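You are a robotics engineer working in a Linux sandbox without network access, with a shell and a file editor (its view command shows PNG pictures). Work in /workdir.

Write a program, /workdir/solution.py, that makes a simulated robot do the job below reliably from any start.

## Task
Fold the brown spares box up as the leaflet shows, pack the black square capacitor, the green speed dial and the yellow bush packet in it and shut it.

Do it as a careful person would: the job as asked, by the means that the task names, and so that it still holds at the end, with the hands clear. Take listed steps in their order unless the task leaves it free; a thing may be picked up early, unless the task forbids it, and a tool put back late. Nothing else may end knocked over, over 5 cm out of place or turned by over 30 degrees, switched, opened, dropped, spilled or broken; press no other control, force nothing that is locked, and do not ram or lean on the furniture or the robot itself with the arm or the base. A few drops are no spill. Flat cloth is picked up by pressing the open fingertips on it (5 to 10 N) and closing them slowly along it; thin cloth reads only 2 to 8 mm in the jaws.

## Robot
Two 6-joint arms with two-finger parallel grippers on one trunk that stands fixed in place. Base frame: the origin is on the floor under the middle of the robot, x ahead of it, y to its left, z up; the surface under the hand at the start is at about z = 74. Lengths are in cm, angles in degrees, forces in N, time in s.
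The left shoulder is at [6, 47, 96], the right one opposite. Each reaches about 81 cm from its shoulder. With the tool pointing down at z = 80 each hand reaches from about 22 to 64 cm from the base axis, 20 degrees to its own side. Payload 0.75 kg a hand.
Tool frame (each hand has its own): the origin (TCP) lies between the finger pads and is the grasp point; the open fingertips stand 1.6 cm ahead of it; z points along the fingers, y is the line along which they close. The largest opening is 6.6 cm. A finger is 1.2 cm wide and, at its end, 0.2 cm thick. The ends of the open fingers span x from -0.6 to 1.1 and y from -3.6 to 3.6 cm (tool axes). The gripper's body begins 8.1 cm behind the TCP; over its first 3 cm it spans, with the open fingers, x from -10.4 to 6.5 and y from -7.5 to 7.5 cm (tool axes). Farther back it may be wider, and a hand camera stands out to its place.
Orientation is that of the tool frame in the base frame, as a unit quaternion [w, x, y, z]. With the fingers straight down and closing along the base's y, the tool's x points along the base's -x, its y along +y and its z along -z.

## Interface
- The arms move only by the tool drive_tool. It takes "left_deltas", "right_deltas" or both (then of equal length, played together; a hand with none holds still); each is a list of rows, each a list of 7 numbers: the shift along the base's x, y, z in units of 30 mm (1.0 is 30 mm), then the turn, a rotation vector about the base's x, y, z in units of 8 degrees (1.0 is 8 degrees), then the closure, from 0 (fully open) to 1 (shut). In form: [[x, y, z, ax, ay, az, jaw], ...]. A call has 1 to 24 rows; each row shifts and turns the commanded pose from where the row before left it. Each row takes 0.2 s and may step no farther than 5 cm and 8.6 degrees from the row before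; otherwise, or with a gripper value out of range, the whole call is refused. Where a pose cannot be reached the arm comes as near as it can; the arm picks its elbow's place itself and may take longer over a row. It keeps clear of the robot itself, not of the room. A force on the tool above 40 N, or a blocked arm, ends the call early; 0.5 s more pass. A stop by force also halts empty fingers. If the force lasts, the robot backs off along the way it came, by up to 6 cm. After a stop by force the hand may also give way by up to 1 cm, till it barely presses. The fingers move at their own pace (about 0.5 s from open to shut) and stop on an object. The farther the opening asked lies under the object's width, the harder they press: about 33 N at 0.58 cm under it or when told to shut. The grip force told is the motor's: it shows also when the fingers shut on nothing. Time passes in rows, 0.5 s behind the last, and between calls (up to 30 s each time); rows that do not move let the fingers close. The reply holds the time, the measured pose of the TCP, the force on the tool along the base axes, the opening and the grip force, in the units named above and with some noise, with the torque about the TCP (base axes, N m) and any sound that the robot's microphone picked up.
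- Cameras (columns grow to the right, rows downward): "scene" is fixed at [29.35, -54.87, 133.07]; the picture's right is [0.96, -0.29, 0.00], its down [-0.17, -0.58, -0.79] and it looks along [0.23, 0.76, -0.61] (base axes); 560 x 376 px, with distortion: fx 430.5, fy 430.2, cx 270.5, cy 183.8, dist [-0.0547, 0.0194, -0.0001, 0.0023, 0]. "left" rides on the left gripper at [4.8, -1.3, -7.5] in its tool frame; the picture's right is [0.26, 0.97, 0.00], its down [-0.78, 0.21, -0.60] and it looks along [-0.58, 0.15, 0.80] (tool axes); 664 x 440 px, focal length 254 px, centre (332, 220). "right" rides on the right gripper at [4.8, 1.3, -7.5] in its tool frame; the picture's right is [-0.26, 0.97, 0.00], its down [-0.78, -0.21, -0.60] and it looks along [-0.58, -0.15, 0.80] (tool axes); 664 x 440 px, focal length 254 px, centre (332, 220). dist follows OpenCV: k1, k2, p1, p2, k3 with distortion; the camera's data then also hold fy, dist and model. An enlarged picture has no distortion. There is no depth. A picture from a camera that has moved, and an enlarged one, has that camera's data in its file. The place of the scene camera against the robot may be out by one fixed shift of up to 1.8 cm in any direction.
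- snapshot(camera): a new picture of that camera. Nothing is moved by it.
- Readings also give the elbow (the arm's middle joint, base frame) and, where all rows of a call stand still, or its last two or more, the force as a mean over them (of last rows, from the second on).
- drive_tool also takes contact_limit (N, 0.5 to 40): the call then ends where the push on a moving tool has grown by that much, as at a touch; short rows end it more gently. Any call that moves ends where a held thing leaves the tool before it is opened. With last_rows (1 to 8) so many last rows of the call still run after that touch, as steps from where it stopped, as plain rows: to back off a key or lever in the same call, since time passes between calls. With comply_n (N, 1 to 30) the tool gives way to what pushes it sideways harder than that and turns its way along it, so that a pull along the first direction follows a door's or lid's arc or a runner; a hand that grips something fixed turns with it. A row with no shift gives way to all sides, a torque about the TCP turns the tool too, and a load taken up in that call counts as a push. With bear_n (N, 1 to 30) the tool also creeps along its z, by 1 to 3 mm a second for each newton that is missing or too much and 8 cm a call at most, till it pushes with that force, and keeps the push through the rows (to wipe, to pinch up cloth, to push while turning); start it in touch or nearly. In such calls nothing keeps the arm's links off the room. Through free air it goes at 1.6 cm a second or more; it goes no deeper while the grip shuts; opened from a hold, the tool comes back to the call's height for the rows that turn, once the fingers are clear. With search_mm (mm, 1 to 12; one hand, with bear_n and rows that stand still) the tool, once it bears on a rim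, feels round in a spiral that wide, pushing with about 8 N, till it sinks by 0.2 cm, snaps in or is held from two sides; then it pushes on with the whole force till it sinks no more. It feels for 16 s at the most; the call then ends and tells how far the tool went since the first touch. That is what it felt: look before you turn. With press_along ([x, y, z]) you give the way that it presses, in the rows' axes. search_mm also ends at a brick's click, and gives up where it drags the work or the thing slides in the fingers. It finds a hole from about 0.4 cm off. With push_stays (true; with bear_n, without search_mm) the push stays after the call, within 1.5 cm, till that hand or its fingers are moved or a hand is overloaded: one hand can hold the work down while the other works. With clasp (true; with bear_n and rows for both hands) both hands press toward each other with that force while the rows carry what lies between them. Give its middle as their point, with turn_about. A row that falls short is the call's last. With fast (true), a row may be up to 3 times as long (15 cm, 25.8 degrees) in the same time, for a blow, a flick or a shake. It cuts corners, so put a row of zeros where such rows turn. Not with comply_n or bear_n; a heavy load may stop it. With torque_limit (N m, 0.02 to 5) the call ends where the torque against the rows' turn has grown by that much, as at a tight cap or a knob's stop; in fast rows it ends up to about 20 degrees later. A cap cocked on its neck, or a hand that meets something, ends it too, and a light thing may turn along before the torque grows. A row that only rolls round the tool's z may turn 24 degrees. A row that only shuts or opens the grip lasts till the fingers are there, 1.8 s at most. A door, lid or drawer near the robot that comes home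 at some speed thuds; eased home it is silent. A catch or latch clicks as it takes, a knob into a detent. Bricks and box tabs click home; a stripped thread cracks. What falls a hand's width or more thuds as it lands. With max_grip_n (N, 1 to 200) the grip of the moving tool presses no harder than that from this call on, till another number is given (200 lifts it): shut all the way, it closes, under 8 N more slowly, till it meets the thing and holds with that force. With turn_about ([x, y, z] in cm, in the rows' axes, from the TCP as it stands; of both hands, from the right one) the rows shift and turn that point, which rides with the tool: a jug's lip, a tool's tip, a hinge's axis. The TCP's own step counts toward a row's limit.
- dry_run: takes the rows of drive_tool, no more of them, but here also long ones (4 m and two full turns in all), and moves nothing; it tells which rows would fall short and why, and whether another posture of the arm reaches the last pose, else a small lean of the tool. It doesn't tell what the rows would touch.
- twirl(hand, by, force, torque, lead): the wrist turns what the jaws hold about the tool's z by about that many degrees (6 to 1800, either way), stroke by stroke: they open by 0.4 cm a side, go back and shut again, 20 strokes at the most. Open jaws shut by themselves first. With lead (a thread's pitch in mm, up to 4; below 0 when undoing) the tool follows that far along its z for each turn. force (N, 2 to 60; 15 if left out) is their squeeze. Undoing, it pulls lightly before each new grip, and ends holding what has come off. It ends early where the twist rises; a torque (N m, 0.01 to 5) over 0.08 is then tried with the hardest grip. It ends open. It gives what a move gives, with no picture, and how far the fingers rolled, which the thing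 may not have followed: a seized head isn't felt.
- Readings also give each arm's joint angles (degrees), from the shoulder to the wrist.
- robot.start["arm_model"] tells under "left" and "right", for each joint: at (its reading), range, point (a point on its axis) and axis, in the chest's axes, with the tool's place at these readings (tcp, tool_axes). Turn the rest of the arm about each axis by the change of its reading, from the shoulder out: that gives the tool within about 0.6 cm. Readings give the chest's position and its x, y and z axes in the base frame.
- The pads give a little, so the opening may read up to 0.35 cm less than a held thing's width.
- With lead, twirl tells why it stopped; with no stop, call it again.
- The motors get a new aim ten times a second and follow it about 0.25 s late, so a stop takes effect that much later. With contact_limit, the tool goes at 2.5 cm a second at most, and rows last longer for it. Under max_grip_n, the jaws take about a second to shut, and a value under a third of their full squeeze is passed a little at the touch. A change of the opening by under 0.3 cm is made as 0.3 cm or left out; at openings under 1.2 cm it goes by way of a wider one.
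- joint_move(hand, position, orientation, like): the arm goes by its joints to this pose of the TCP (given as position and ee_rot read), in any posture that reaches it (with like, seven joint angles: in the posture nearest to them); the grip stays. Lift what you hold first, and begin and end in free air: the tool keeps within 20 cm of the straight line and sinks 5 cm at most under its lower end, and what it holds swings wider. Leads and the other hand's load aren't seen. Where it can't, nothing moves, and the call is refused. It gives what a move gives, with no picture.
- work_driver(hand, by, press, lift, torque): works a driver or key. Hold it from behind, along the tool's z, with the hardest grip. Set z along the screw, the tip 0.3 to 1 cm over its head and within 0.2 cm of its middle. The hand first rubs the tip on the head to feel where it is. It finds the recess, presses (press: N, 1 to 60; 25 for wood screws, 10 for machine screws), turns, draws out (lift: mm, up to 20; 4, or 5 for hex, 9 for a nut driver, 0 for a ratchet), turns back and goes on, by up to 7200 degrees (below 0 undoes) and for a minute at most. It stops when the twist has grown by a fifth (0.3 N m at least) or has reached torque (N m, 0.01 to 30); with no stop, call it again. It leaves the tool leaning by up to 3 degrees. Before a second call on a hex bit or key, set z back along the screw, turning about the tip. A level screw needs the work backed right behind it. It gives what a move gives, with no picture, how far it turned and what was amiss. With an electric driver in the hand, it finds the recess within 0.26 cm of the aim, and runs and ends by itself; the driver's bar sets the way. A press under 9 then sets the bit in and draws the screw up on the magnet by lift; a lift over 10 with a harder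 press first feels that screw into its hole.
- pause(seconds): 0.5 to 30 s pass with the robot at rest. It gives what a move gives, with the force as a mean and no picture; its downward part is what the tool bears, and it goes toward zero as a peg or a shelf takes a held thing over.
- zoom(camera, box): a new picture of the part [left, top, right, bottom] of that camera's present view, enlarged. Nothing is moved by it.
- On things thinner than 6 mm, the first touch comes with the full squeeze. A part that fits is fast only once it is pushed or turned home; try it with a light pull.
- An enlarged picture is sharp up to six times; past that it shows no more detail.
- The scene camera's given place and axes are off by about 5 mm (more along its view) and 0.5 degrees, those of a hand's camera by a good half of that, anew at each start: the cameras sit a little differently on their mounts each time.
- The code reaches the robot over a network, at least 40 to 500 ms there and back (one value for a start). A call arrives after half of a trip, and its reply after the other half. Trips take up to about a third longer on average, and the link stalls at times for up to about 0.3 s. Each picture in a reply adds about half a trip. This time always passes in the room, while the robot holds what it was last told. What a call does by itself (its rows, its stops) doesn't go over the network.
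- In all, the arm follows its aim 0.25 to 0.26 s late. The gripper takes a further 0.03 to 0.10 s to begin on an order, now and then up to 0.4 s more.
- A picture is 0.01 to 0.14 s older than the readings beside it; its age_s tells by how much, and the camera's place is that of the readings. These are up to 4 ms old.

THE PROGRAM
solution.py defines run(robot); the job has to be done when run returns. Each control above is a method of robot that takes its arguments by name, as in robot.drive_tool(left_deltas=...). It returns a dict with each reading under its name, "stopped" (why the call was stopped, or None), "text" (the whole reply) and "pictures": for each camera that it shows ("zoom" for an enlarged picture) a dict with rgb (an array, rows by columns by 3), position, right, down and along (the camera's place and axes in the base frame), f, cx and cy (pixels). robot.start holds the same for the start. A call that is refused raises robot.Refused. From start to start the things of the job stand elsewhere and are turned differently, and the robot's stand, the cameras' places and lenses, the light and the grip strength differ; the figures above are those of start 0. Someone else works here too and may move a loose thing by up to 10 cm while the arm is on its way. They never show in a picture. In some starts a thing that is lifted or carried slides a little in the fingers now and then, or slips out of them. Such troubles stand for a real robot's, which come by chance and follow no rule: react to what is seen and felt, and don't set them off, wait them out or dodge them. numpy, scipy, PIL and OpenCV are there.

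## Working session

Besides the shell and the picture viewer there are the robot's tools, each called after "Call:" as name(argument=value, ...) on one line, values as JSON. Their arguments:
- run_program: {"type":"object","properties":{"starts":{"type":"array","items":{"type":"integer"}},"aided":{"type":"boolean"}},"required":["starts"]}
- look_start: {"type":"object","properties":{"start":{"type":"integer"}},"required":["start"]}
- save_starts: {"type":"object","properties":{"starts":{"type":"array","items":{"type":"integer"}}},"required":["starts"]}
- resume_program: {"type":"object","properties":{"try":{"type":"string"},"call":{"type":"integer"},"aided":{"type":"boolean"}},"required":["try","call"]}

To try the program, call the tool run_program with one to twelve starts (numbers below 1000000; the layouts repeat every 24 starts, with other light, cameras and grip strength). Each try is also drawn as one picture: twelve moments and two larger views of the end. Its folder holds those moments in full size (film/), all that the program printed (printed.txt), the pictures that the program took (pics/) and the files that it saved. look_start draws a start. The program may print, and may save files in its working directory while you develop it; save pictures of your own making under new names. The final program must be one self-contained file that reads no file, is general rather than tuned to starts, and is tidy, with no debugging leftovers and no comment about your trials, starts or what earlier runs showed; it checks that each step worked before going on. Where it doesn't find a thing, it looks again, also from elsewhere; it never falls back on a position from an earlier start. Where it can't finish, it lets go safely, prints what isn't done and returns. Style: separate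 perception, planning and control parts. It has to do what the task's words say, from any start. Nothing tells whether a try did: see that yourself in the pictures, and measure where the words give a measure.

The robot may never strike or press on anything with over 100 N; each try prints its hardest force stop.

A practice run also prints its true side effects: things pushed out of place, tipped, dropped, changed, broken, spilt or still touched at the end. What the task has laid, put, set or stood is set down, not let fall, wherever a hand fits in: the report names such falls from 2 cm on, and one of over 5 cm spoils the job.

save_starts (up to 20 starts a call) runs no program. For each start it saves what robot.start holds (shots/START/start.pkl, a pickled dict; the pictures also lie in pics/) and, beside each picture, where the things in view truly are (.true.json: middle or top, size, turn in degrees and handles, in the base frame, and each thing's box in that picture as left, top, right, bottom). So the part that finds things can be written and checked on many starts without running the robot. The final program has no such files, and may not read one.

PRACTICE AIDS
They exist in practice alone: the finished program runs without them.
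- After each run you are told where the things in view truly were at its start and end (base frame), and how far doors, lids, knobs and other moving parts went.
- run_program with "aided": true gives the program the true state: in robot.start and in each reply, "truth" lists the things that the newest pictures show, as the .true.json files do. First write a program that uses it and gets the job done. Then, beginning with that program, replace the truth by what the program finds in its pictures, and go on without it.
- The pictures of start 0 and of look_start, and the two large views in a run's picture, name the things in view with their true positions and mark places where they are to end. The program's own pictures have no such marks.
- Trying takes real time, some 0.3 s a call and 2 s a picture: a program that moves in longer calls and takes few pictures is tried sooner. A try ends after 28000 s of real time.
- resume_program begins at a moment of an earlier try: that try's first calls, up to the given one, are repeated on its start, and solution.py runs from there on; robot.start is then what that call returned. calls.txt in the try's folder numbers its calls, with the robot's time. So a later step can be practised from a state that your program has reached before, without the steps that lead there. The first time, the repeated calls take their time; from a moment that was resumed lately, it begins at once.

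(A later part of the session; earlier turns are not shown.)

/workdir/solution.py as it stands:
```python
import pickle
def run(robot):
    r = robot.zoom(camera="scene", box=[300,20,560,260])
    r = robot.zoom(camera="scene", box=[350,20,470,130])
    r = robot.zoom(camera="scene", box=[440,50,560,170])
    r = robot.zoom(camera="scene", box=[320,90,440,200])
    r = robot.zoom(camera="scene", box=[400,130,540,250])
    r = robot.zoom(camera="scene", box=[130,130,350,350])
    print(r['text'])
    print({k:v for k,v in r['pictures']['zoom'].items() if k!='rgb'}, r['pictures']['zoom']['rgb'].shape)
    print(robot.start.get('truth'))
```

View /workdir/dev/a.png

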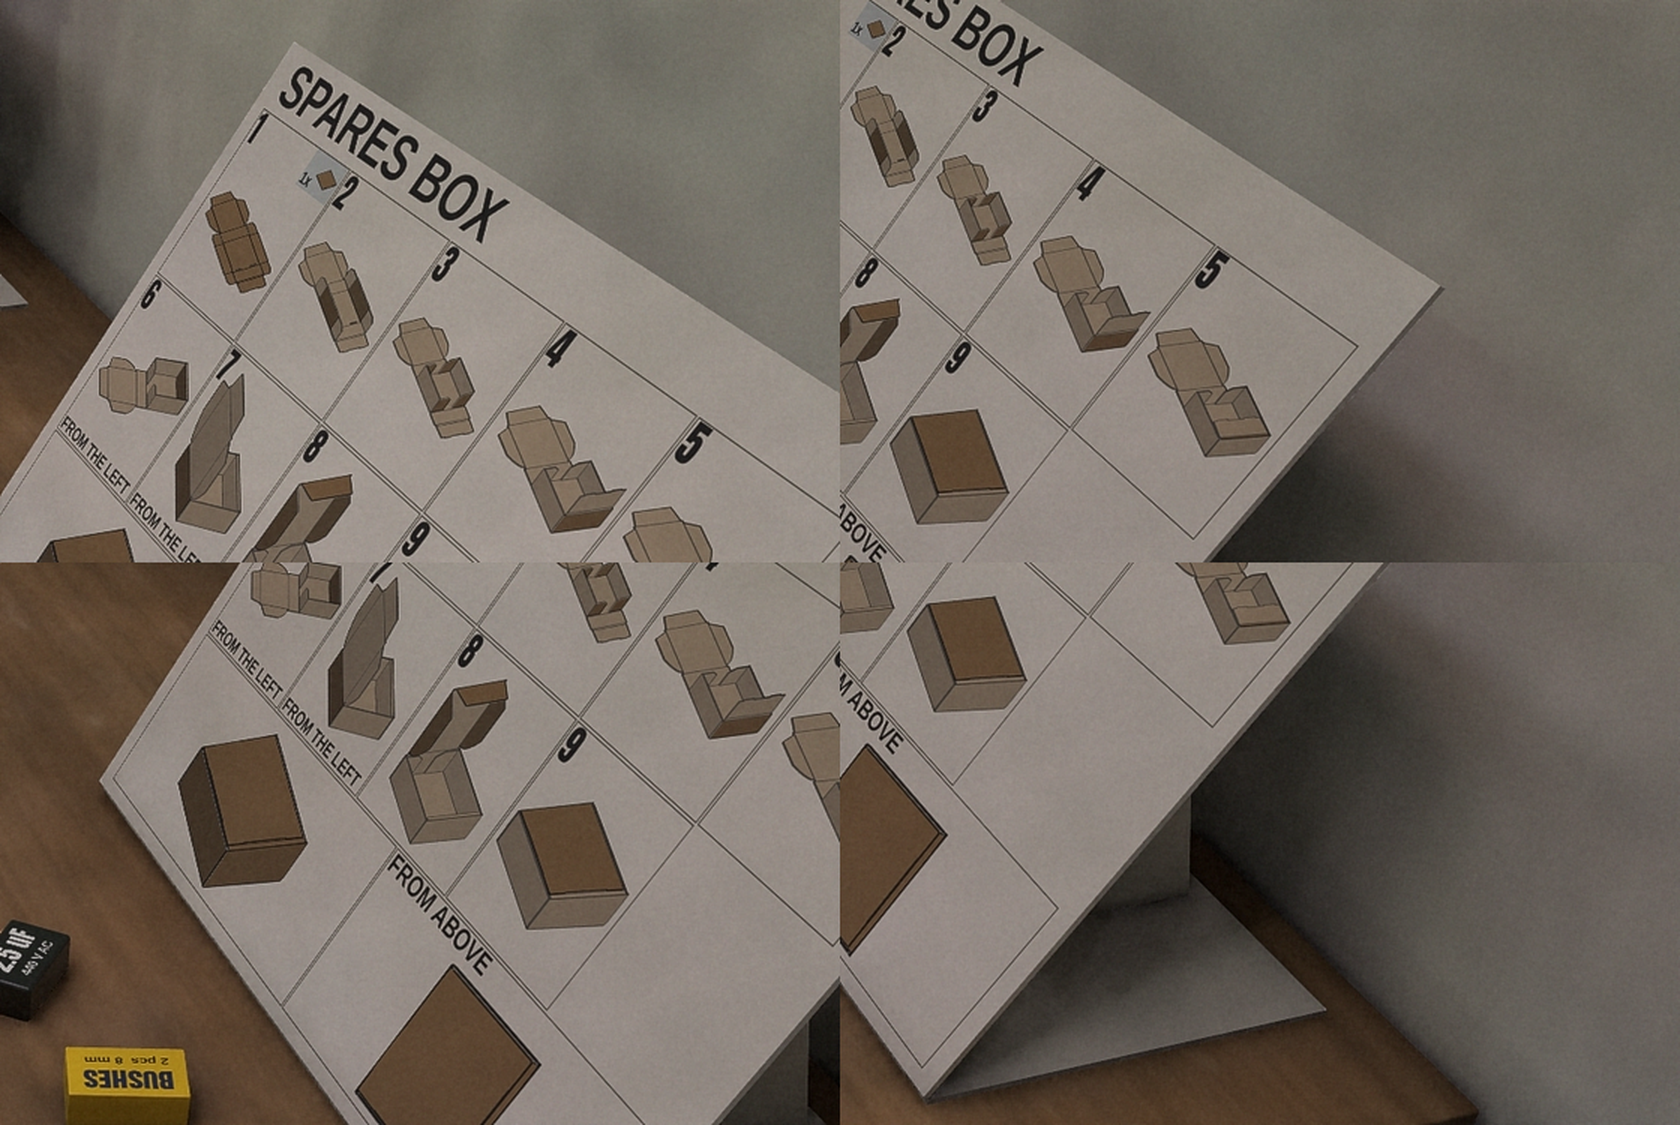

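View /workdir/dev/b.png

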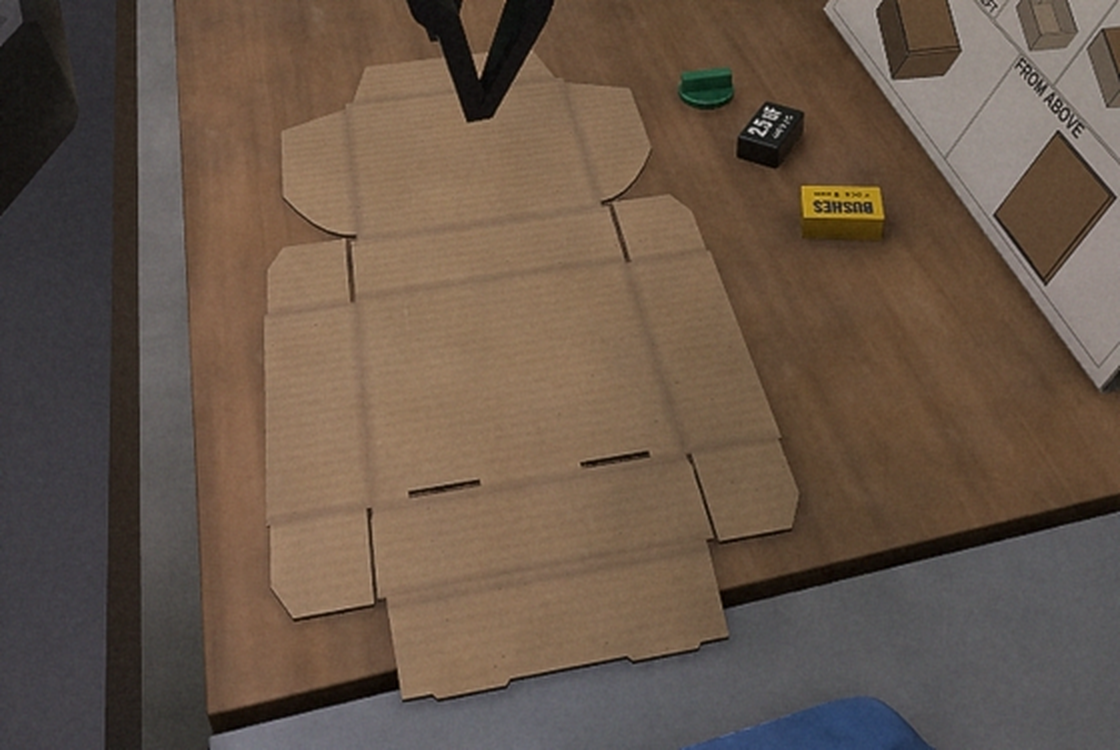

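```bash
cd /workdir; python3 -c "
from PIL import Image
for part in range(2):
    o=Image.new('RGB',(560*3,376*4))
    for k in range(12):
        o.paste(Image.open(f'shots/{k+12*part}/pics/000_scene.png'),((k%3)*560,(k//3)*376))
    o.save(f'dev/all{part}.png')
import json,pickle
for s in range(24):
    T={}
    for c in ('scene','left','right'):
        for t in json.load(open(f'shots/{s}/pics/000_{c}.true.json'))['things']: T[t['name']]=t
    d=pickle.load(open(f'shots/{s}/start.pkl','rb'))
    b=T['brown spares box']
    print(s,b['centre'],b['size'],b['yaw'],T['brown spares box inside']['size'],'|',[(k,v['centre'],v['size'],v['yaw']) for k,v in T.items() if 'box' not in k], 'cam',d['pictures']['scene']['position'])
"
```

```text
0 [37.1, 3.4, 74.1] [16.3, 16.3, 0.3] -4.0 [13.6, 12.6] | [('black square capacitor', [58.6, 20.4, 74.9], [5.6, 3.0, 1.9], 47.0), ('green speed dial', [56.0, 27.1, 74.9], [4.0, 4.0, 1.9], 176.0), ('yellow bush packet', [59.9, 11.0, 74.9], [5.0, 3.2, 1.8], 162.0), ('long spacer', [36.8, 56.5, 78.6], [1.3, 1.3, 7.6], 90.0)] cam [ 29.35 -54.87 133.07]
1 [38.6, 16.5, 74.1] [16.3, 16.3, 0.3] 21.0 [13.6, 12.6] | [('black square capacitor', [60.5, 15.8, 74.9], [5.6, 3.0, 1.9], -176.0), ('green speed dial', [60.6, 6.0, 74.9], [4.0, 4.0, 1.9], -134.0), ('yellow bush packet', [58.4, -7.5, 74.9], [5.0, 3.2, 1.8], 177.0)] cam [ 27.5   69.44 157.44]
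2 [35.8, 4.2, 74.1] [16.3, 16.3, 0.3] 31.0 [13.6, 12.6] | [('black square capacitor', [56.5, 31.6, 74.9], [5.6, 3.0, 1.9], 74.0), ('green speed dial', [58.4, -0.5, 74.9], [4.0, 4.0, 1.9], -169.0), ('yellow bush packet', [54.0, 12.6, 74.9], [5.0, 3.2, 1.8], -157.0)] cam [ 23.02  69.68 147.75]
3 [36.0, 3.7, 74.1] [16.3, 16.3, 0.3] 11.0 [13.6, 12.6] | [('black square capacitor', [59.9, -1.2, 74.9], [5.6, 3.0, 1.9], 38.0), ('green speed dial', [58.4, 29.7, 74.9], [4.0, 4.0, 1.9], 133.0), ('yellow bush packet', [55.1, 17.4, 74.9], [5.0, 3.2, 1.8], 53.0), ('long spacer', [36.8, 56.5, 78.6], [1.3, 1.3, 7.6], 90.0)] cam [-28.23 -53.94 216.19]
4 [42.4, 11.0, 74.1] [16.3, 16.3, 0.3] 8.0 [13.6, 12.6] | [('black square capacitor', [62.6, 13.4, 74.9], [5.6, 3.0, 1.9], 89.0), ('green speed dial', [60.2, 21.8, 74.9], [4.0, 4.0, 1.9], 168.0), ('yellow bush packet', [60.8, -5.4, 74.9], [5.0, 3.2, 1.8], 103.0), ('small folded blue t-shirt', [40.0, -32.0, 77.1], [18.9, 22.9, 2.1], -89.0)] cam [ 18.31  75.34 140.85]
5 [35.5, 11.4, 74.1] [16.3, 16.3, 0.3] -15.0 [13.6, 12.6] | [('black square capacitor', [59.7, 15.3, 74.9], [5.6, 3.0, 1.9], 88.0), ('green speed dial', [51.5, -2.9, 74.9], [4.0, 4.0, 1.9], -29.0), ('yellow bush packet', [60.4, 26.6, 74.9], [5.0, 3.2, 1.8], -21.0), ('long spacer', [36.8, 56.5, 78.6], [1.3, 1.3, 7.6], 90.0)] cam [  6.84 103.89 160.43]
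6 [42.2, 5.8, 74.1] [16.3, 16.3, 0.3] -1.0 [13.6, 12.6] | [('black square capacitor', [63.1, 26.9, 74.9], [5.6, 3.0, 1.9], -14.0), ('green speed dial', [60.0, -1.3, 74.9], [4.0, 4.0, 1.9], 5.0), ('yellow bush packet', [64.0, -9.2, 74.9], [5.0, 3.2, 1.8], -128.0)] cam [ 12.07  70.95 134.17]
7 [39.9, 8.8, 74.1] [16.3, 16.3, 0.3] 38.0 [13.6, 12.6] | [('black square capacitor', [59.2, 18.9, 74.9], [5.6, 3.0, 1.9], 4.0), ('green speed dial', [61.7, -8.3, 74.9], [4.0, 4.0, 1.9], 129.0), ('yellow bush packet', [50.8, 27.4, 74.9], [5.0, 3.2, 1.8], -132.0), ('small folded blue t-shirt', [40.0, -32.0, 77.1], [18.9, 22.9, 2.1], -89.0)] cam [  5.25  75.86 134.86]
8 [44.5, 16.8, 74.1] [16.3, 16.3, 0.3] -15.0 [13.6, 12.6] | [('black square capacitor', [68.1, 24.9, 74.9], [5.6, 3.0, 1.9], -136.0), ('green speed dial', [56.9, -9.8, 74.9], [4.0, 4.0, 1.9], 122.0), ('yellow bush packet', [62.9, 12.1, 74.9], [5.0, 3.2, 1.8], 49.0), ('long spacer', [41.8, 56.5, 78.6], [1.3, 1.3, 7.6], 90.0), ('brass thumb nut', [36.8, 51.5, 75.5], [2.2, 2.2, 1.5], 90.0)] cam [  2.72 -42.48 180.76]
9 [41.0, 11.5, 74.1] [16.3, 16.3, 0.3] 18.0 [13.6, 12.6] | [('black square capacitor', [57.9, 25.3, 74.9], [5.6, 3.0, 1.9], -60.0), ('green speed dial', [62.0, 13.5, 74.9], [4.0, 4.0, 1.9], 118.0), ('yellow bush packet', [59.8, -6.3, 74.9], [5.0, 3.2, 1.8], 172.0), ('small folded blue t-shirt', [40.0, -32.0, 77.1], [18.9, 22.9, 2.1], -89.0), ('small folded grey t-shirt', [40.3, -31.5, 75.0], [18.9, 22.9, 2.1], -91.0)] cam [-19.08 123.03 187.91]
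10 [41.6, 16.0, 74.1] [16.3, 16.3, 0.3] -23.0 [13.6, 12.6] | [('black square capacitor', [64.7, 25.5, 74.9], [5.6, 3.0, 1.9], 84.0), ('green speed dial', [61.8, 10.0, 74.9], [4.0, 4.0, 1.9], -155.0), ('yellow bush packet', [63.3, -2.4, 74.9], [5.0, 3.2, 1.8], 51.0), ('long spacer', [41.8, 56.5, 78.6], [1.3, 1.3, 7.6], 90.0), ('brass thumb nut', [36.8, 56.5, 75.5], [2.2, 2.2, 1.5], 90.0)] cam [ 14.04  90.32 181.31]
11 [38.8, 7.9, 74.1] [16.3, 16.3, 0.3] 12.0 [13.6, 12.6] | [('black square capacitor', [61.2, 13.5, 74.9], [5.6, 3.0, 1.9], 157.0), ('green speed dial', [62.4, 24.7, 74.9], [4.0, 4.0, 1.9], -31.0), ('yellow bush packet', [59.1, -3.0, 74.9], [5.0, 3.2, 1.8], 77.0)] cam [ 34.1   66.48 151.27]
12 [39.7, 0.5, 74.1] [16.3, 16.3, 0.3] 10.0 [13.6, 12.6] | [('black square capacitor', [53.6, 21.4, 74.9], [5.6, 3.0, 1.9], 83.0), ('green speed dial', [59.1, 0.8, 74.9], [4.0, 4.0, 1.9], -56.0), ('yellow bush packet', [60.5, 26.7, 74.9], [5.0, 3.2, 1.8], -5.0)] cam [-17.97  77.97 213.92]
13 [38.4, 10.4, 74.1] [16.3, 16.3, 0.3] -6.0 [13.6, 12.6] | [('black square capacitor', [58.1, 14.9, 74.9], [5.6, 3.0, 1.9], -168.0), ('green speed dial', [56.4, -4.7, 74.9], [4.0, 4.0, 1.9], 56.0), ('yellow bush packet', [61.0, 5.1, 74.9], [5.0, 3.2, 1.8], 3.0)] cam [ 17.02  80.97 129.18]
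14 [36.4, 18.2, 74.1] [16.3, 16.3, 0.3] 22.0 [13.6, 12.6] | [('black square capacitor', [58.2, 23.1, 74.9], [5.6, 3.0, 1.9], 102.0), ('green speed dial', [57.2, 8.1, 74.9], [4.0, 4.0, 1.9], 21.0), ('yellow bush packet', [57.8, 15.1, 74.9], [5.0, 3.2, 1.8], 165.0), ('long spacer', [36.8, 61.5, 78.6], [1.3, 1.3, 7.6], 90.0)] cam [ -1.78 -12.56 152.01]
15 [36.2, 13.9, 74.1] [16.3, 16.3, 0.3] -3.0 [13.6, 12.6] | [('black square capacitor', [59.9, 21.8, 74.9], [5.6, 3.0, 1.9], -24.0), ('green speed dial', [61.3, 13.7, 74.9], [4.0, 4.0, 1.9], 66.0), ('yellow bush packet', [58.9, 0.2, 74.9], [5.0, 3.2, 1.8], 102.0)] cam [ 11.07  82.67 129.32]
16 [39.3, 10.6, 74.1] [16.3, 16.3, 0.3] -8.0 [13.6, 12.6] | [('black square capacitor', [61.5, 28.1, 74.9], [5.6, 3.0, 1.9], 150.0), ('green speed dial', [62.3, 6.1, 74.9], [4.0, 4.0, 1.9], -37.0), ('yellow bush packet', [58.2, -2.4, 74.9], [5.0, 3.2, 1.8], 57.0)] cam [ 24.88  77.24 139.83]
17 [38.0, 1.4, 74.1] [16.3, 16.3, 0.3] -17.0 [13.6, 12.6] | [('black square capacitor', [60.4, 19.1, 74.9], [5.6, 3.0, 1.9], -89.0), ('green speed dial', [61.4, 26.8, 74.9], [4.0, 4.0, 1.9], -7.0), ('yellow bush packet', [60.0, 5.1, 74.9], [5.0, 3.2, 1.8], 73.0)] cam [ 12.96  73.54 184.58]
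18 [36.1, 19.3, 74.1] [16.3, 16.3, 0.3] -17.0 [13.6, 12.6] | [('black square capacitor', [56.9, 13.3, 74.9], [5.6, 3.0, 1.9], 2.0), ('green speed dial', [61.8, 1.2, 74.9], [4.0, 4.0, 1.9], 131.0), ('yellow bush packet', [51.6, 1.0, 74.9], [5.0, 3.2, 1.8], -152.0), ('small folded blue t-shirt', [40.0, -32.0, 77.1], [18.9, 22.9, 2.1], -89.0)] cam [ 27.26  73.64 154.46]
19 [42.3, 6.1, 74.1] [16.3, 16.3, 0.3] -6.0 [13.6, 12.6] | [('black square capacitor', [61.2, 16.7, 74.9], [5.6, 3.0, 1.9], -112.0), ('green speed dial', [55.4, -13.1, 74.9], [4.0, 4.0, 1.9], -7.0), ('yellow bush packet', [62.4, 8.5, 74.9], [5.0, 3.2, 1.8], 84.0)] cam [  7.41  97.1  158.9 ]
20 [32.2, 10.9, 74.1] [16.3, 16.3, 0.3] -4.0 [13.6, 12.6] | [('black square capacitor', [59.7, 26.1, 74.9], [5.6, 3.0, 1.9], -129.0), ('green speed dial', [59.6, 6.0, 74.9], [4.0, 4.0, 1.9], 142.0), ('yellow bush packet', [53.8, 14.3, 74.9], [5.0, 3.2, 1.8], 174.0), ('small folded blue t-shirt', [40.0, -32.0, 77.1], [18.9, 22.9, 2.1], -89.0)] cam [  3.57  79.29 131.46]
21 [37.9, 3.1, 74.1] [16.3, 16.3, 0.3] 11.0 [13.6, 12.6] | [('black square capacitor', [51.4, 30.8, 74.9], [5.6, 3.0, 1.9], 41.0), ('green speed dial', [63.8, 12.0, 74.9], [4.0, 4.0, 1.9], 0.0), ('yellow bush packet', [57.7, -1.6, 74.9], [5.0, 3.2, 1.8], 59.0)] cam [ -9.88 128.95 174.99]
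22 [40.7, 14.2, 74.1] [16.3, 16.3, 0.3] 16.0 [13.6, 12.6] | [('black square capacitor', [61.0, 18.4, 74.9], [5.6, 3.0, 1.9], 34.0), ('green speed dial', [63.0, 9.2, 74.9], [4.0, 4.0, 1.9], 169.0), ('yellow bush packet', [58.4, -1.6, 74.9], [5.0, 3.2, 1.8], -77.0)] cam [1.0000e-01 1.0960e+02 1.5073e+02]
23 [36.1, 17.2, 74.1] [16.3, 16.3, 0.3] 18.0 [13.6, 12.6] | [('black square capacitor', [57.7, 26.0, 74.9], [5.6, 3.0, 1.9], 69.0), ('green speed dial', [55.8, 2.7, 74.9], [4.0, 4.0, 1.9], 21.0), ('yellow bush packet', [56.8, -6.1, 74.9], [5.0, 3.2, 1.8], -121.0)] cam [ 26.11  86.62 141.04]
```

View /workdir/dev/all0.png

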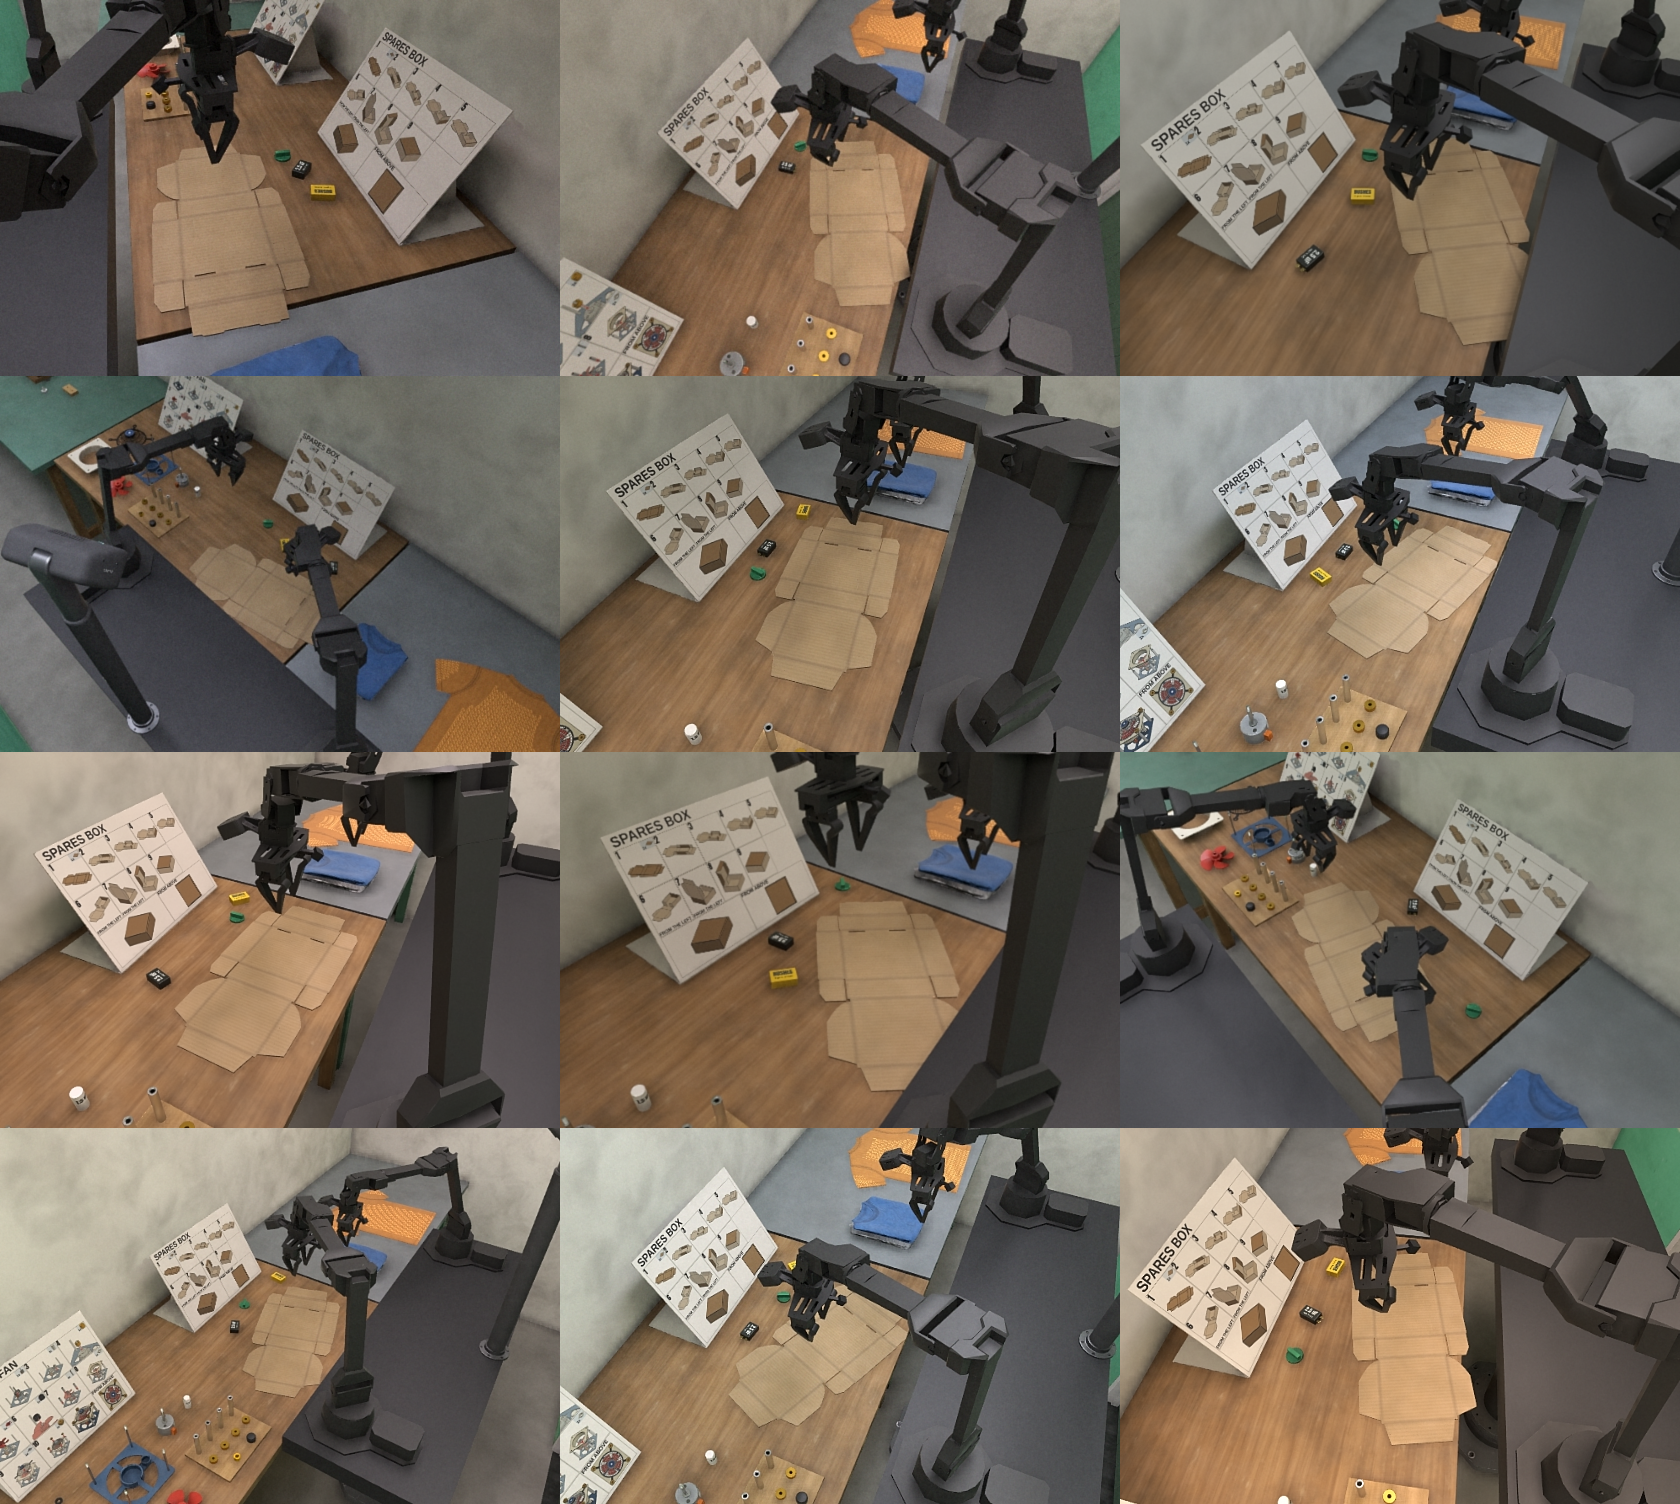

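View /workdir/dev/all1.png

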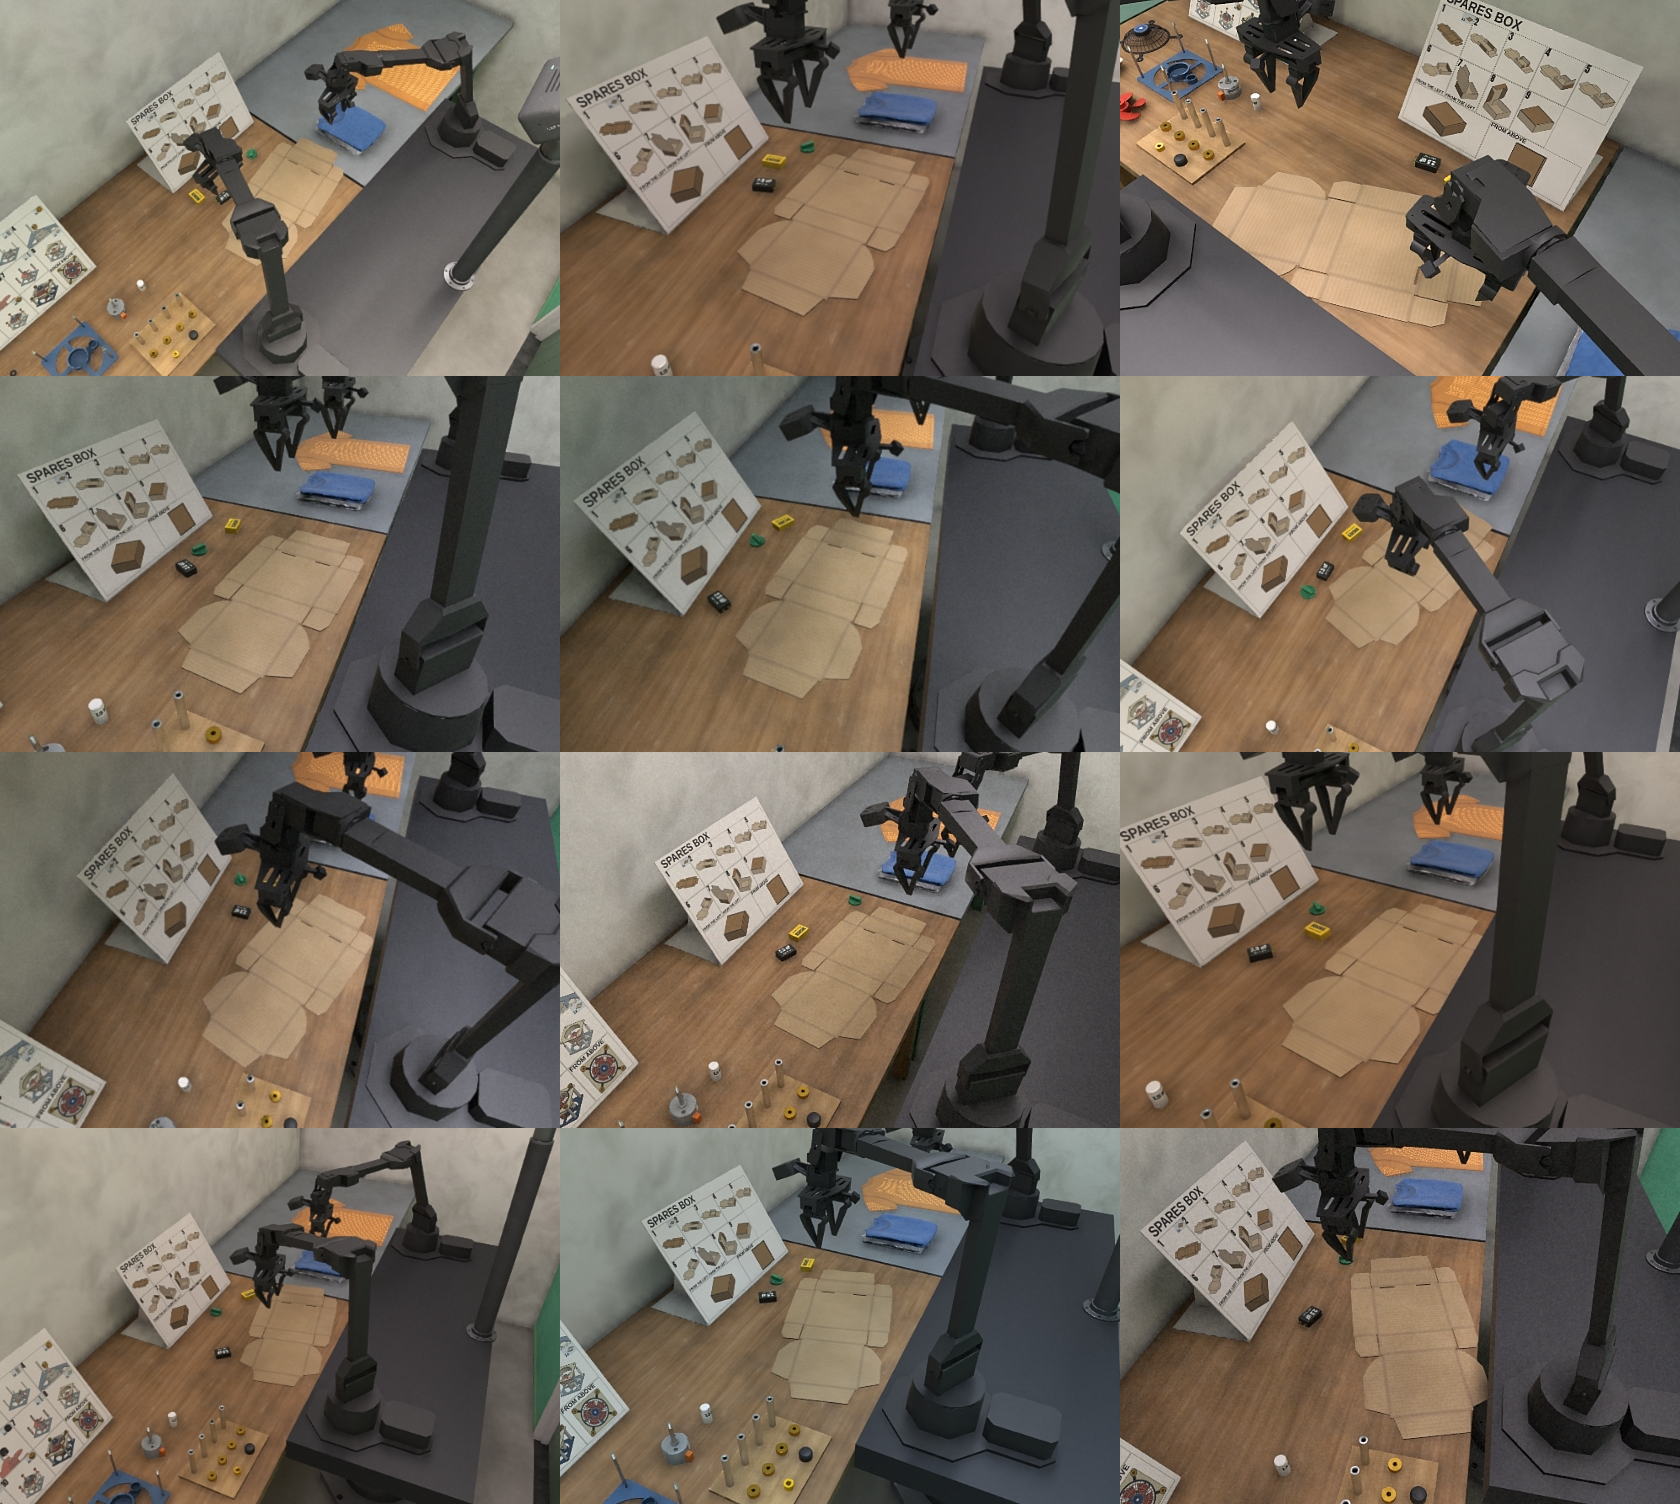

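```bash
cd /workdir; cat > dev/geo.py <<'E'
import json,pickle,numpy as np,collections
acc=collections.defaultdict(list)
for s in range(24):
    T={}
    for c in ('scene','left','right'):
        for t in json.load(open(f'shots/{s}/pics/000_{c}.true.json'))['things']: T[t['name']]=t
    b=T['brown spares box']
    a=T.get('brown spares box lid'); 
    if a is None: continue
    d=np.array(a['pivot'])-np.array(T['brown spares box front wall']['pivot']) if 'brown spares box front wall' in T else None
    if d is None: continue
    yaw=np.arctan2(d[1],d[0])-np.pi/2
    R=np.array([[np.cos(yaw),-np.sin(yaw),0],[np.sin(yaw),np.cos(yaw),0],[0,0,1]])
    o=np.array(b['centre']); o[2]=74
    for n,t in T.items():
        if 'spares box' not in n: continue
        for k in ('centre','pivot','top'):
            if k in t: acc[n,k].append(R.T@(np.array(t[k])-o))
        if 'handles' in t: acc[n,'h'].append(R.T@(np.array(t['handles'][0])-o))
        if 'axis' in t: acc[n,'axis'].append(R.T@(np.array(t['axis'])))
        if 'shut_open' in t: acc[n,'so'].append(t['shut_open'])
    d=pickle.load(open(f'shots/{s}/start.pkl','rb'))
    print(s,d['left_position'],d['right_position'],d['chest position'],d['pictures']['scene']['f'],d['pictures']['scene']['rgb'].shape,d['pictures']['left']['f'], d['arm_model']['left']['point'][1])
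for k in sorted(acc): print(k,len(acc[k]),np.round(np.mean(acc[k],0),2))
E
python3 dev/geo.py
```

```text
0 [43.25, 38.37, 100.89] [34.96, -4.62, 101.86] [-0.01, 0.01, 96.0] 430.5 (376, 560, 3) 254.2 [6.0, 47.0, 0.0]
1 [41.93, 27.54, 104.14] [28.06, -6.64, 107.18] [0.0, -0.01, 96.02] 332.7 (376, 560, 3) 254.2 [6.0, 47.0, 0.0]
2 [36.78, 27.65, 102.5] [34.64, -6.31, 101.08] [-0.01, -0.0, 95.99] 440.6 (376, 560, 3) 254.2 [6.0, 47.0, 0.0]
3 [44.95, 35.49, 104.38] [34.05, -9.17, 102.67] [-0.0, -0.0, 95.99] 485.3 (376, 560, 3) 254.2 [6.0, 47.0, 0.0]
4 [35.68, 21.7, 100.53] [34.38, -7.74, 96.94] [-0.0, 0.01, 95.99] 377.1 (376, 560, 3) 254.2 [6.0, 47.0, 0.0]
5 [37.56, 35.95, 98.62] [35.16, -2.87, 102.51] [0.0, 0.01, 96.0] 485.3 (376, 560, 3) 254.2 [6.0, 47.0, 0.0]
6 [38.04, 17.11, 96.87] [33.51, -10.94, 99.35] [0.0, 0.0, 96.01] 398.1 (376, 560, 3) 254.2 [6.0, 47.0, 0.0]
7 [38.49, 25.23, 105.12] [28.35, -4.9, 94.48] [-0.0, -0.02, 96.01] 461.7 (376, 560, 3) 254.2 [6.0, 47.0, 0.0]
9 [36.29, 20.63, 105.43] [33.87, -9.56, 99.86] [0.02, 0.0, 96.0] 485.3 (376, 560, 3) 254.2 [6.0, 47.0, 0.0]
11 [41.67, 25.99, 102.44] [34.83, -5.38, 100.74] [-0.01, 0.01, 96.01] 391.5 (376, 560, 3) 254.2 [6.0, 47.0, 0.0]
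12 [43.6, 27.95, 100.38] [33.6, -10.64, 104.33] [-0.01, -0.02, 96.01] 485.3 (376, 560, 3) 254.2 [6.0, 47.0, 0.0]
13 [42.12, 29.68, 103.06] [34.1, -8.74, 102.19] [-0.01, -0.01, 95.99] 418.9 (376, 560, 3) 254.2 [6.0, 47.0, 0.0]
14 [38.33, 39.18, 99.78] [28.7, -1.05, 94.39] [-0.01, 0.0, 96.01] 483.7 (376, 560, 3) 254.2 [6.0, 47.0, 0.0]
15 [35.56, 21.94, 105.28] [34.46, -7.3, 102.51] [-0.0, -0.01, 96.01] 401.4 (376, 560, 3) 254.2 [6.0, 47.0, 0.0]
16 [34.06, 24.07, 103.85] [27.65, -8.34, 106.07] [-0.0, -0.02, 96.0] 395.9 (376, 560, 3) 254.2 [6.0, 47.0, 0.0]
17 [33.19, 25.35, 106.11] [28.21, -6.02, 105.94] [-0.0, 0.02, 96.01] 485.3 (376, 560, 3) 254.2 [6.0, 47.0, 0.0]
18 [38.2, 32.77, 105.15] [34.19, -8.5, 102.27] [0.0, 0.0, 96.02] 374.5 (376, 560, 3) 254.2 [6.0, 47.0, 0.0]
19 [30.32, 18.23, 107.12] [27.91, -7.36, 103.15] [0.01, 0.02, 96.02] 485.3 (376, 560, 3) 254.2 [6.0, 47.0, 0.0]
20 [40.16, 28.93, 106.14] [34.35, -7.58, 98.73] [-0.01, 0.01, 96.01] 433.2 (376, 560, 3) 254.2 [6.0, 47.0, 0.0]
21 [36.66, 25.42, 96.87] [34.03, -8.98, 98.93] [0.0, 0.0, 95.99] 485.3 (376, 560, 3) 254.2 [6.0, 47.0, 0.0]
23 [44.84, 30.25, 99.96] [28.69, -2.72, 104.47] [-0.01, 0.0, 96.0] 412.0 (376, 560, 3) 254.2 [6.0, 47.0, 0.0]
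('brown spares box', 'centre') 21 [0.  0.  0.1]
('brown spares box back wall', 'axis') 19 [ 1. -0.  0.]
('brown spares box back wall', 'centre') 19 [1.000e-02 1.084e+01 1.000e-01]
('brown spares box back wall', 'pivot') 19 [0.03 8.15 0.1 ]
('brown spares box back wall', 'so') 19 [90.  0.]
('brown spares box front wall', 'axis') 21 [-1.  0.  0.]
('brown spares box front wall', 'centre') 21 [  0.   -10.83   0.1 ]
('brown spares box front wall', 'pivot') 21 [ 0.01 -8.16  0.1 ]
('brown spares box front wall', 'so') 21 [90.  0.]
('brown spares box inner wall', 'axis') 20 [-1. -0.  0.]
('brown spares box inner wall', 'centre') 20 [ 1.000e-02 -1.676e+01  1.000e-01]
('brown spares box inner wall', 'h') 20 [  0.   -18.57   0.1 ]
('brown spares box inner wall', 'pivot') 20 [ 1.000e-02 -1.414e+01  1.000e-01]
('brown spares box inner wall', 'so') 20 [90.  0.]
('brown spares box inside', 'top') 21 [0.   0.16 0.3 ]
('brown spares box left back ear', 'axis') 11 [ 1. -0.  0.]
('brown spares box left back ear', 'centre') 11 [-10.78  10.77   0.1 ]
('brown spares box left back ear', 'h') 11 [-9.73 13.02  0.1 ]
('brown spares box left back ear', 'pivot') 11 [-10.86   7.83   0.1 ]
('brown spares box left back ear', 'so') 11 [90.  0.]
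('brown spares box left front ear', 'axis') 19 [-1. -0.  0.]
('brown spares box left front ear', 'centre') 19 [-10.79 -10.75   0.1 ]
('brown spares box left front ear', 'h') 19 [ -9.75 -13.02   0.1 ]
('brown spares box left front ear', 'pivot') 19 [-10.88  -7.82   0.1 ]
('brown spares box left front ear', 'so') 19 [90.  0.]
('brown spares box left lid wing', 'axis') 11 [0. 1. 0.]
('brown spares box left lid wing', 'centre') 11 [-9.71 21.47  0.1 ]
('brown spares box left lid wing', 'h') 11 [-11.38  22.72   0.1 ]
('brown spares box left lid wing', 'pivot') 11 [-7.69 21.13  0.1 ]
('brown spares box left lid wing', 'so') 11 [90.  0.]
('brown spares box left side', 'axis') 17 [0. 1. 0.]
('brown spares box left side', 'centre') 17 [-10.8   0.    0.1]
('brown spares box left side', 'pivot') 17 [-8.15 -0.01  0.1 ]
('brown spares box left side', 'so') 17 [90.  0.]
('brown spares box lid', 'axis') 21 [ 1. -0.  0.]
('brown spares box lid', 'centre') 21 [2.000e-02 2.112e+01 1.000e-01]
('brown spares box lid', 'pivot') 21 [1.000e-02 1.346e+01 1.000e-01]
('brown spares box lid', 'so') 21 [90.  0.]
('brown spares box lid flap', 'axis') 9 [1. 0. 0.]
('brown spares box lid flap', 'centre') 9 [1.000e-02 3.099e+01 1.000e-01]
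('brown spares box lid flap', 'h') 9 [1.000e-02 3.245e+01 1.000e-01]
('brown spares box lid flap', 'pivot') 9 [1.000e-02 2.876e+01 1.000e-01]
('brown spares box lid flap', 'so') 9 [90.  0.]
('brown spares box right back ear', 'axis') 16 [ 1. -0.  0.]
('brown spares box right back ear', 'centre') 16 [10.81 10.73  0.1 ]
('brown spares box right back ear', 'h') 16 [10.39 13.01  0.1 ]
('brown spares box right back ear', 'pivot') 16 [10.88  7.81  0.1 ]
('brown spares box right back ear', 'so') 16 [90.  0.]
('brown spares box right front ear', 'axis') 13 [-1. -0.  0.]
('brown spares box right front ear', 'centre') 13 [ 10.79 -10.76   0.1 ]
('brown spares box right front ear', 'h') 13 [ 10.38 -13.03   0.1 ]
('brown spares box right front ear', 'pivot') 13 [10.87 -7.81  0.1 ]
('brown spares box right front ear', 'so') 13 [90.  0.]
('brown spares box right lid wing', 'axis') 16 [ 0. -1.  0.]
('brown spares box right lid wing', 'centre') 16 [ 9.76 21.46  0.1 ]
('brown spares box right lid wing', 'h') 16 [11.42 22.7   0.1 ]
('brown spares box right lid wing', 'pivot') 16 [ 7.72 21.13  0.1 ]
('brown spares box right lid wing', 'so') 16 [90.  0.]
('brown spares box right side', 'axis') 8 [ 0. -1.  0.]
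('brown spares box right side', 'centre') 8 [1.081e+01 1.000e-02 1.000e-01]
('brown spares box right side', 'pivot') 8 [8.15 0.01 0.1 ]
('brown spares box right side', 'so') 8 [90.  0.]
('brown spares box wall top', 'axis') 20 [-1. -0.  0.]
('brown spares box wall top', 'centre') 20 [ 1.000e-02 -1.381e+01  1.000e-01]
('brown spares box wall top', 'pivot') 20 [  0.   -13.47   0.1 ]
('brown spares box wall top', 'so') 20 [90.  0.]
```

```bash
cd /workdir
cat > dev/lib0.py <<'E'
import numpy as np, pickle, sys, os, time
from scipy.spatial.transform import Rotation as Rot
def q2R(q): return Rot.from_quat([q[1],q[2],q[3],q[0]]).as_matrix()
def unit(v): v=np.asarray(v,float); return v/np.linalg.norm(v)
def frame(z,y):
    z=unit(z); y=np.asarray(y,float); y=unit(y-z*(y@z)); return np.column_stack([np.cross(y,z),y,z])
class Bot:
    def __init__(s,robot):
        s.r=robot; s.last=robot.start
        s.cmd={h:(np.array(s.last[h+'_position']),q2R(s.last[h+'_ee_rot'])) for h in('left','right')}
        s.jaw={h:max(0,1-s.last[h+'_width']/6.6) for h in('left','right')}
    def pose(s,h): return np.array(s.last[h+'_position']),q2R(s.last[h+'_ee_rot'])
    def rows(s,h,p,R,jaw,step=2.5,astep=7):
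        p0,R0=s.cmd[h]
        if p is None: p=p0
        if R is None: R=R0
        d=np.asarray(p)-p0; rv=np.degrees(Rot.from_matrix(R@R0.T).as_rotvec())
        n=int(max(1,np.ceil(np.linalg.norm(d)/step),np.ceil(np.linalg.norm(rv)/astep)))
        s.cmd[h]=(np.asarray(p,float),R)
        if jaw is not None: s.jaw[h]=jaw
        return [list(map(float,[*(d/n/3),*(rv/n/8),s.jaw[h]]))]*n
    def go(s,h,p=None,R=None,jaw=None,step=2.5,astep=7,**kw):
        rows=s.rows(h,p,R,jaw,step,astep)
        for i in range(0,len(rows),24):
            s.last=s.r.drive_tool(**{h+'_deltas':rows[i:i+24]},**kw)
            if s.last['stopped']: print('STOP',s.last['stopped']); break
        pm,Rm=s.pose(h)
        print(h,'t',s.last['time'],'cmd',s.cmd[h][0].round(2),'err',(pm-s.cmd[h][0]).round(2),np.degrees(Rot.from_matrix(Rm@s.cmd[h][1].T).as_rotvec()).round(1),'F',s.last[h+'_wrist_force'],'w',s.last[h+'_width'])
        return s.last
E
cat > dev/e1.py <<'E'
def run(robot):
    print(os.getcwd(), os.path.exists('/workdir/dev/lib0.py'), os.cpu_count())
    b=Bot(robot)
    r=b.go('right',[28,-25,100])
    print(r['text']); print(r.keys(), r['pictures'].keys())
    # left camera straight down over the blank
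    al=np.array([-0.58,0.15,0.80]); 
    R0=frame([0,0,-1],[0,1,0])
    for p,tilt in (([36,20,100],25),([36,5,100],25),([36,-3,95],25)):
        R=Rot.from_euler('y',tilt,degrees=True).as_matrix()@R0
        print(robot.dry_run(left_deltas=[[0,0,0,0,0,0,0]])['text'][:300])
        r=b.go('left',p,R)
        r=robot.snapshot(camera='left')
        print(r.keys(), [ (t['name'][-12:],t.get('now')) for t in r.get('truth',[])])
    t=time.time(); r=robot.pause(seconds=1); print(r['text'], r.keys(), time.time()-t)
    t=time.time(); r=robot.snapshot(camera='scene'); print(r['text'], r.keys(), time.time()-t)
E
cat dev/lib0.py dev/e1.py > solution.py
```

```text
(no output)
```

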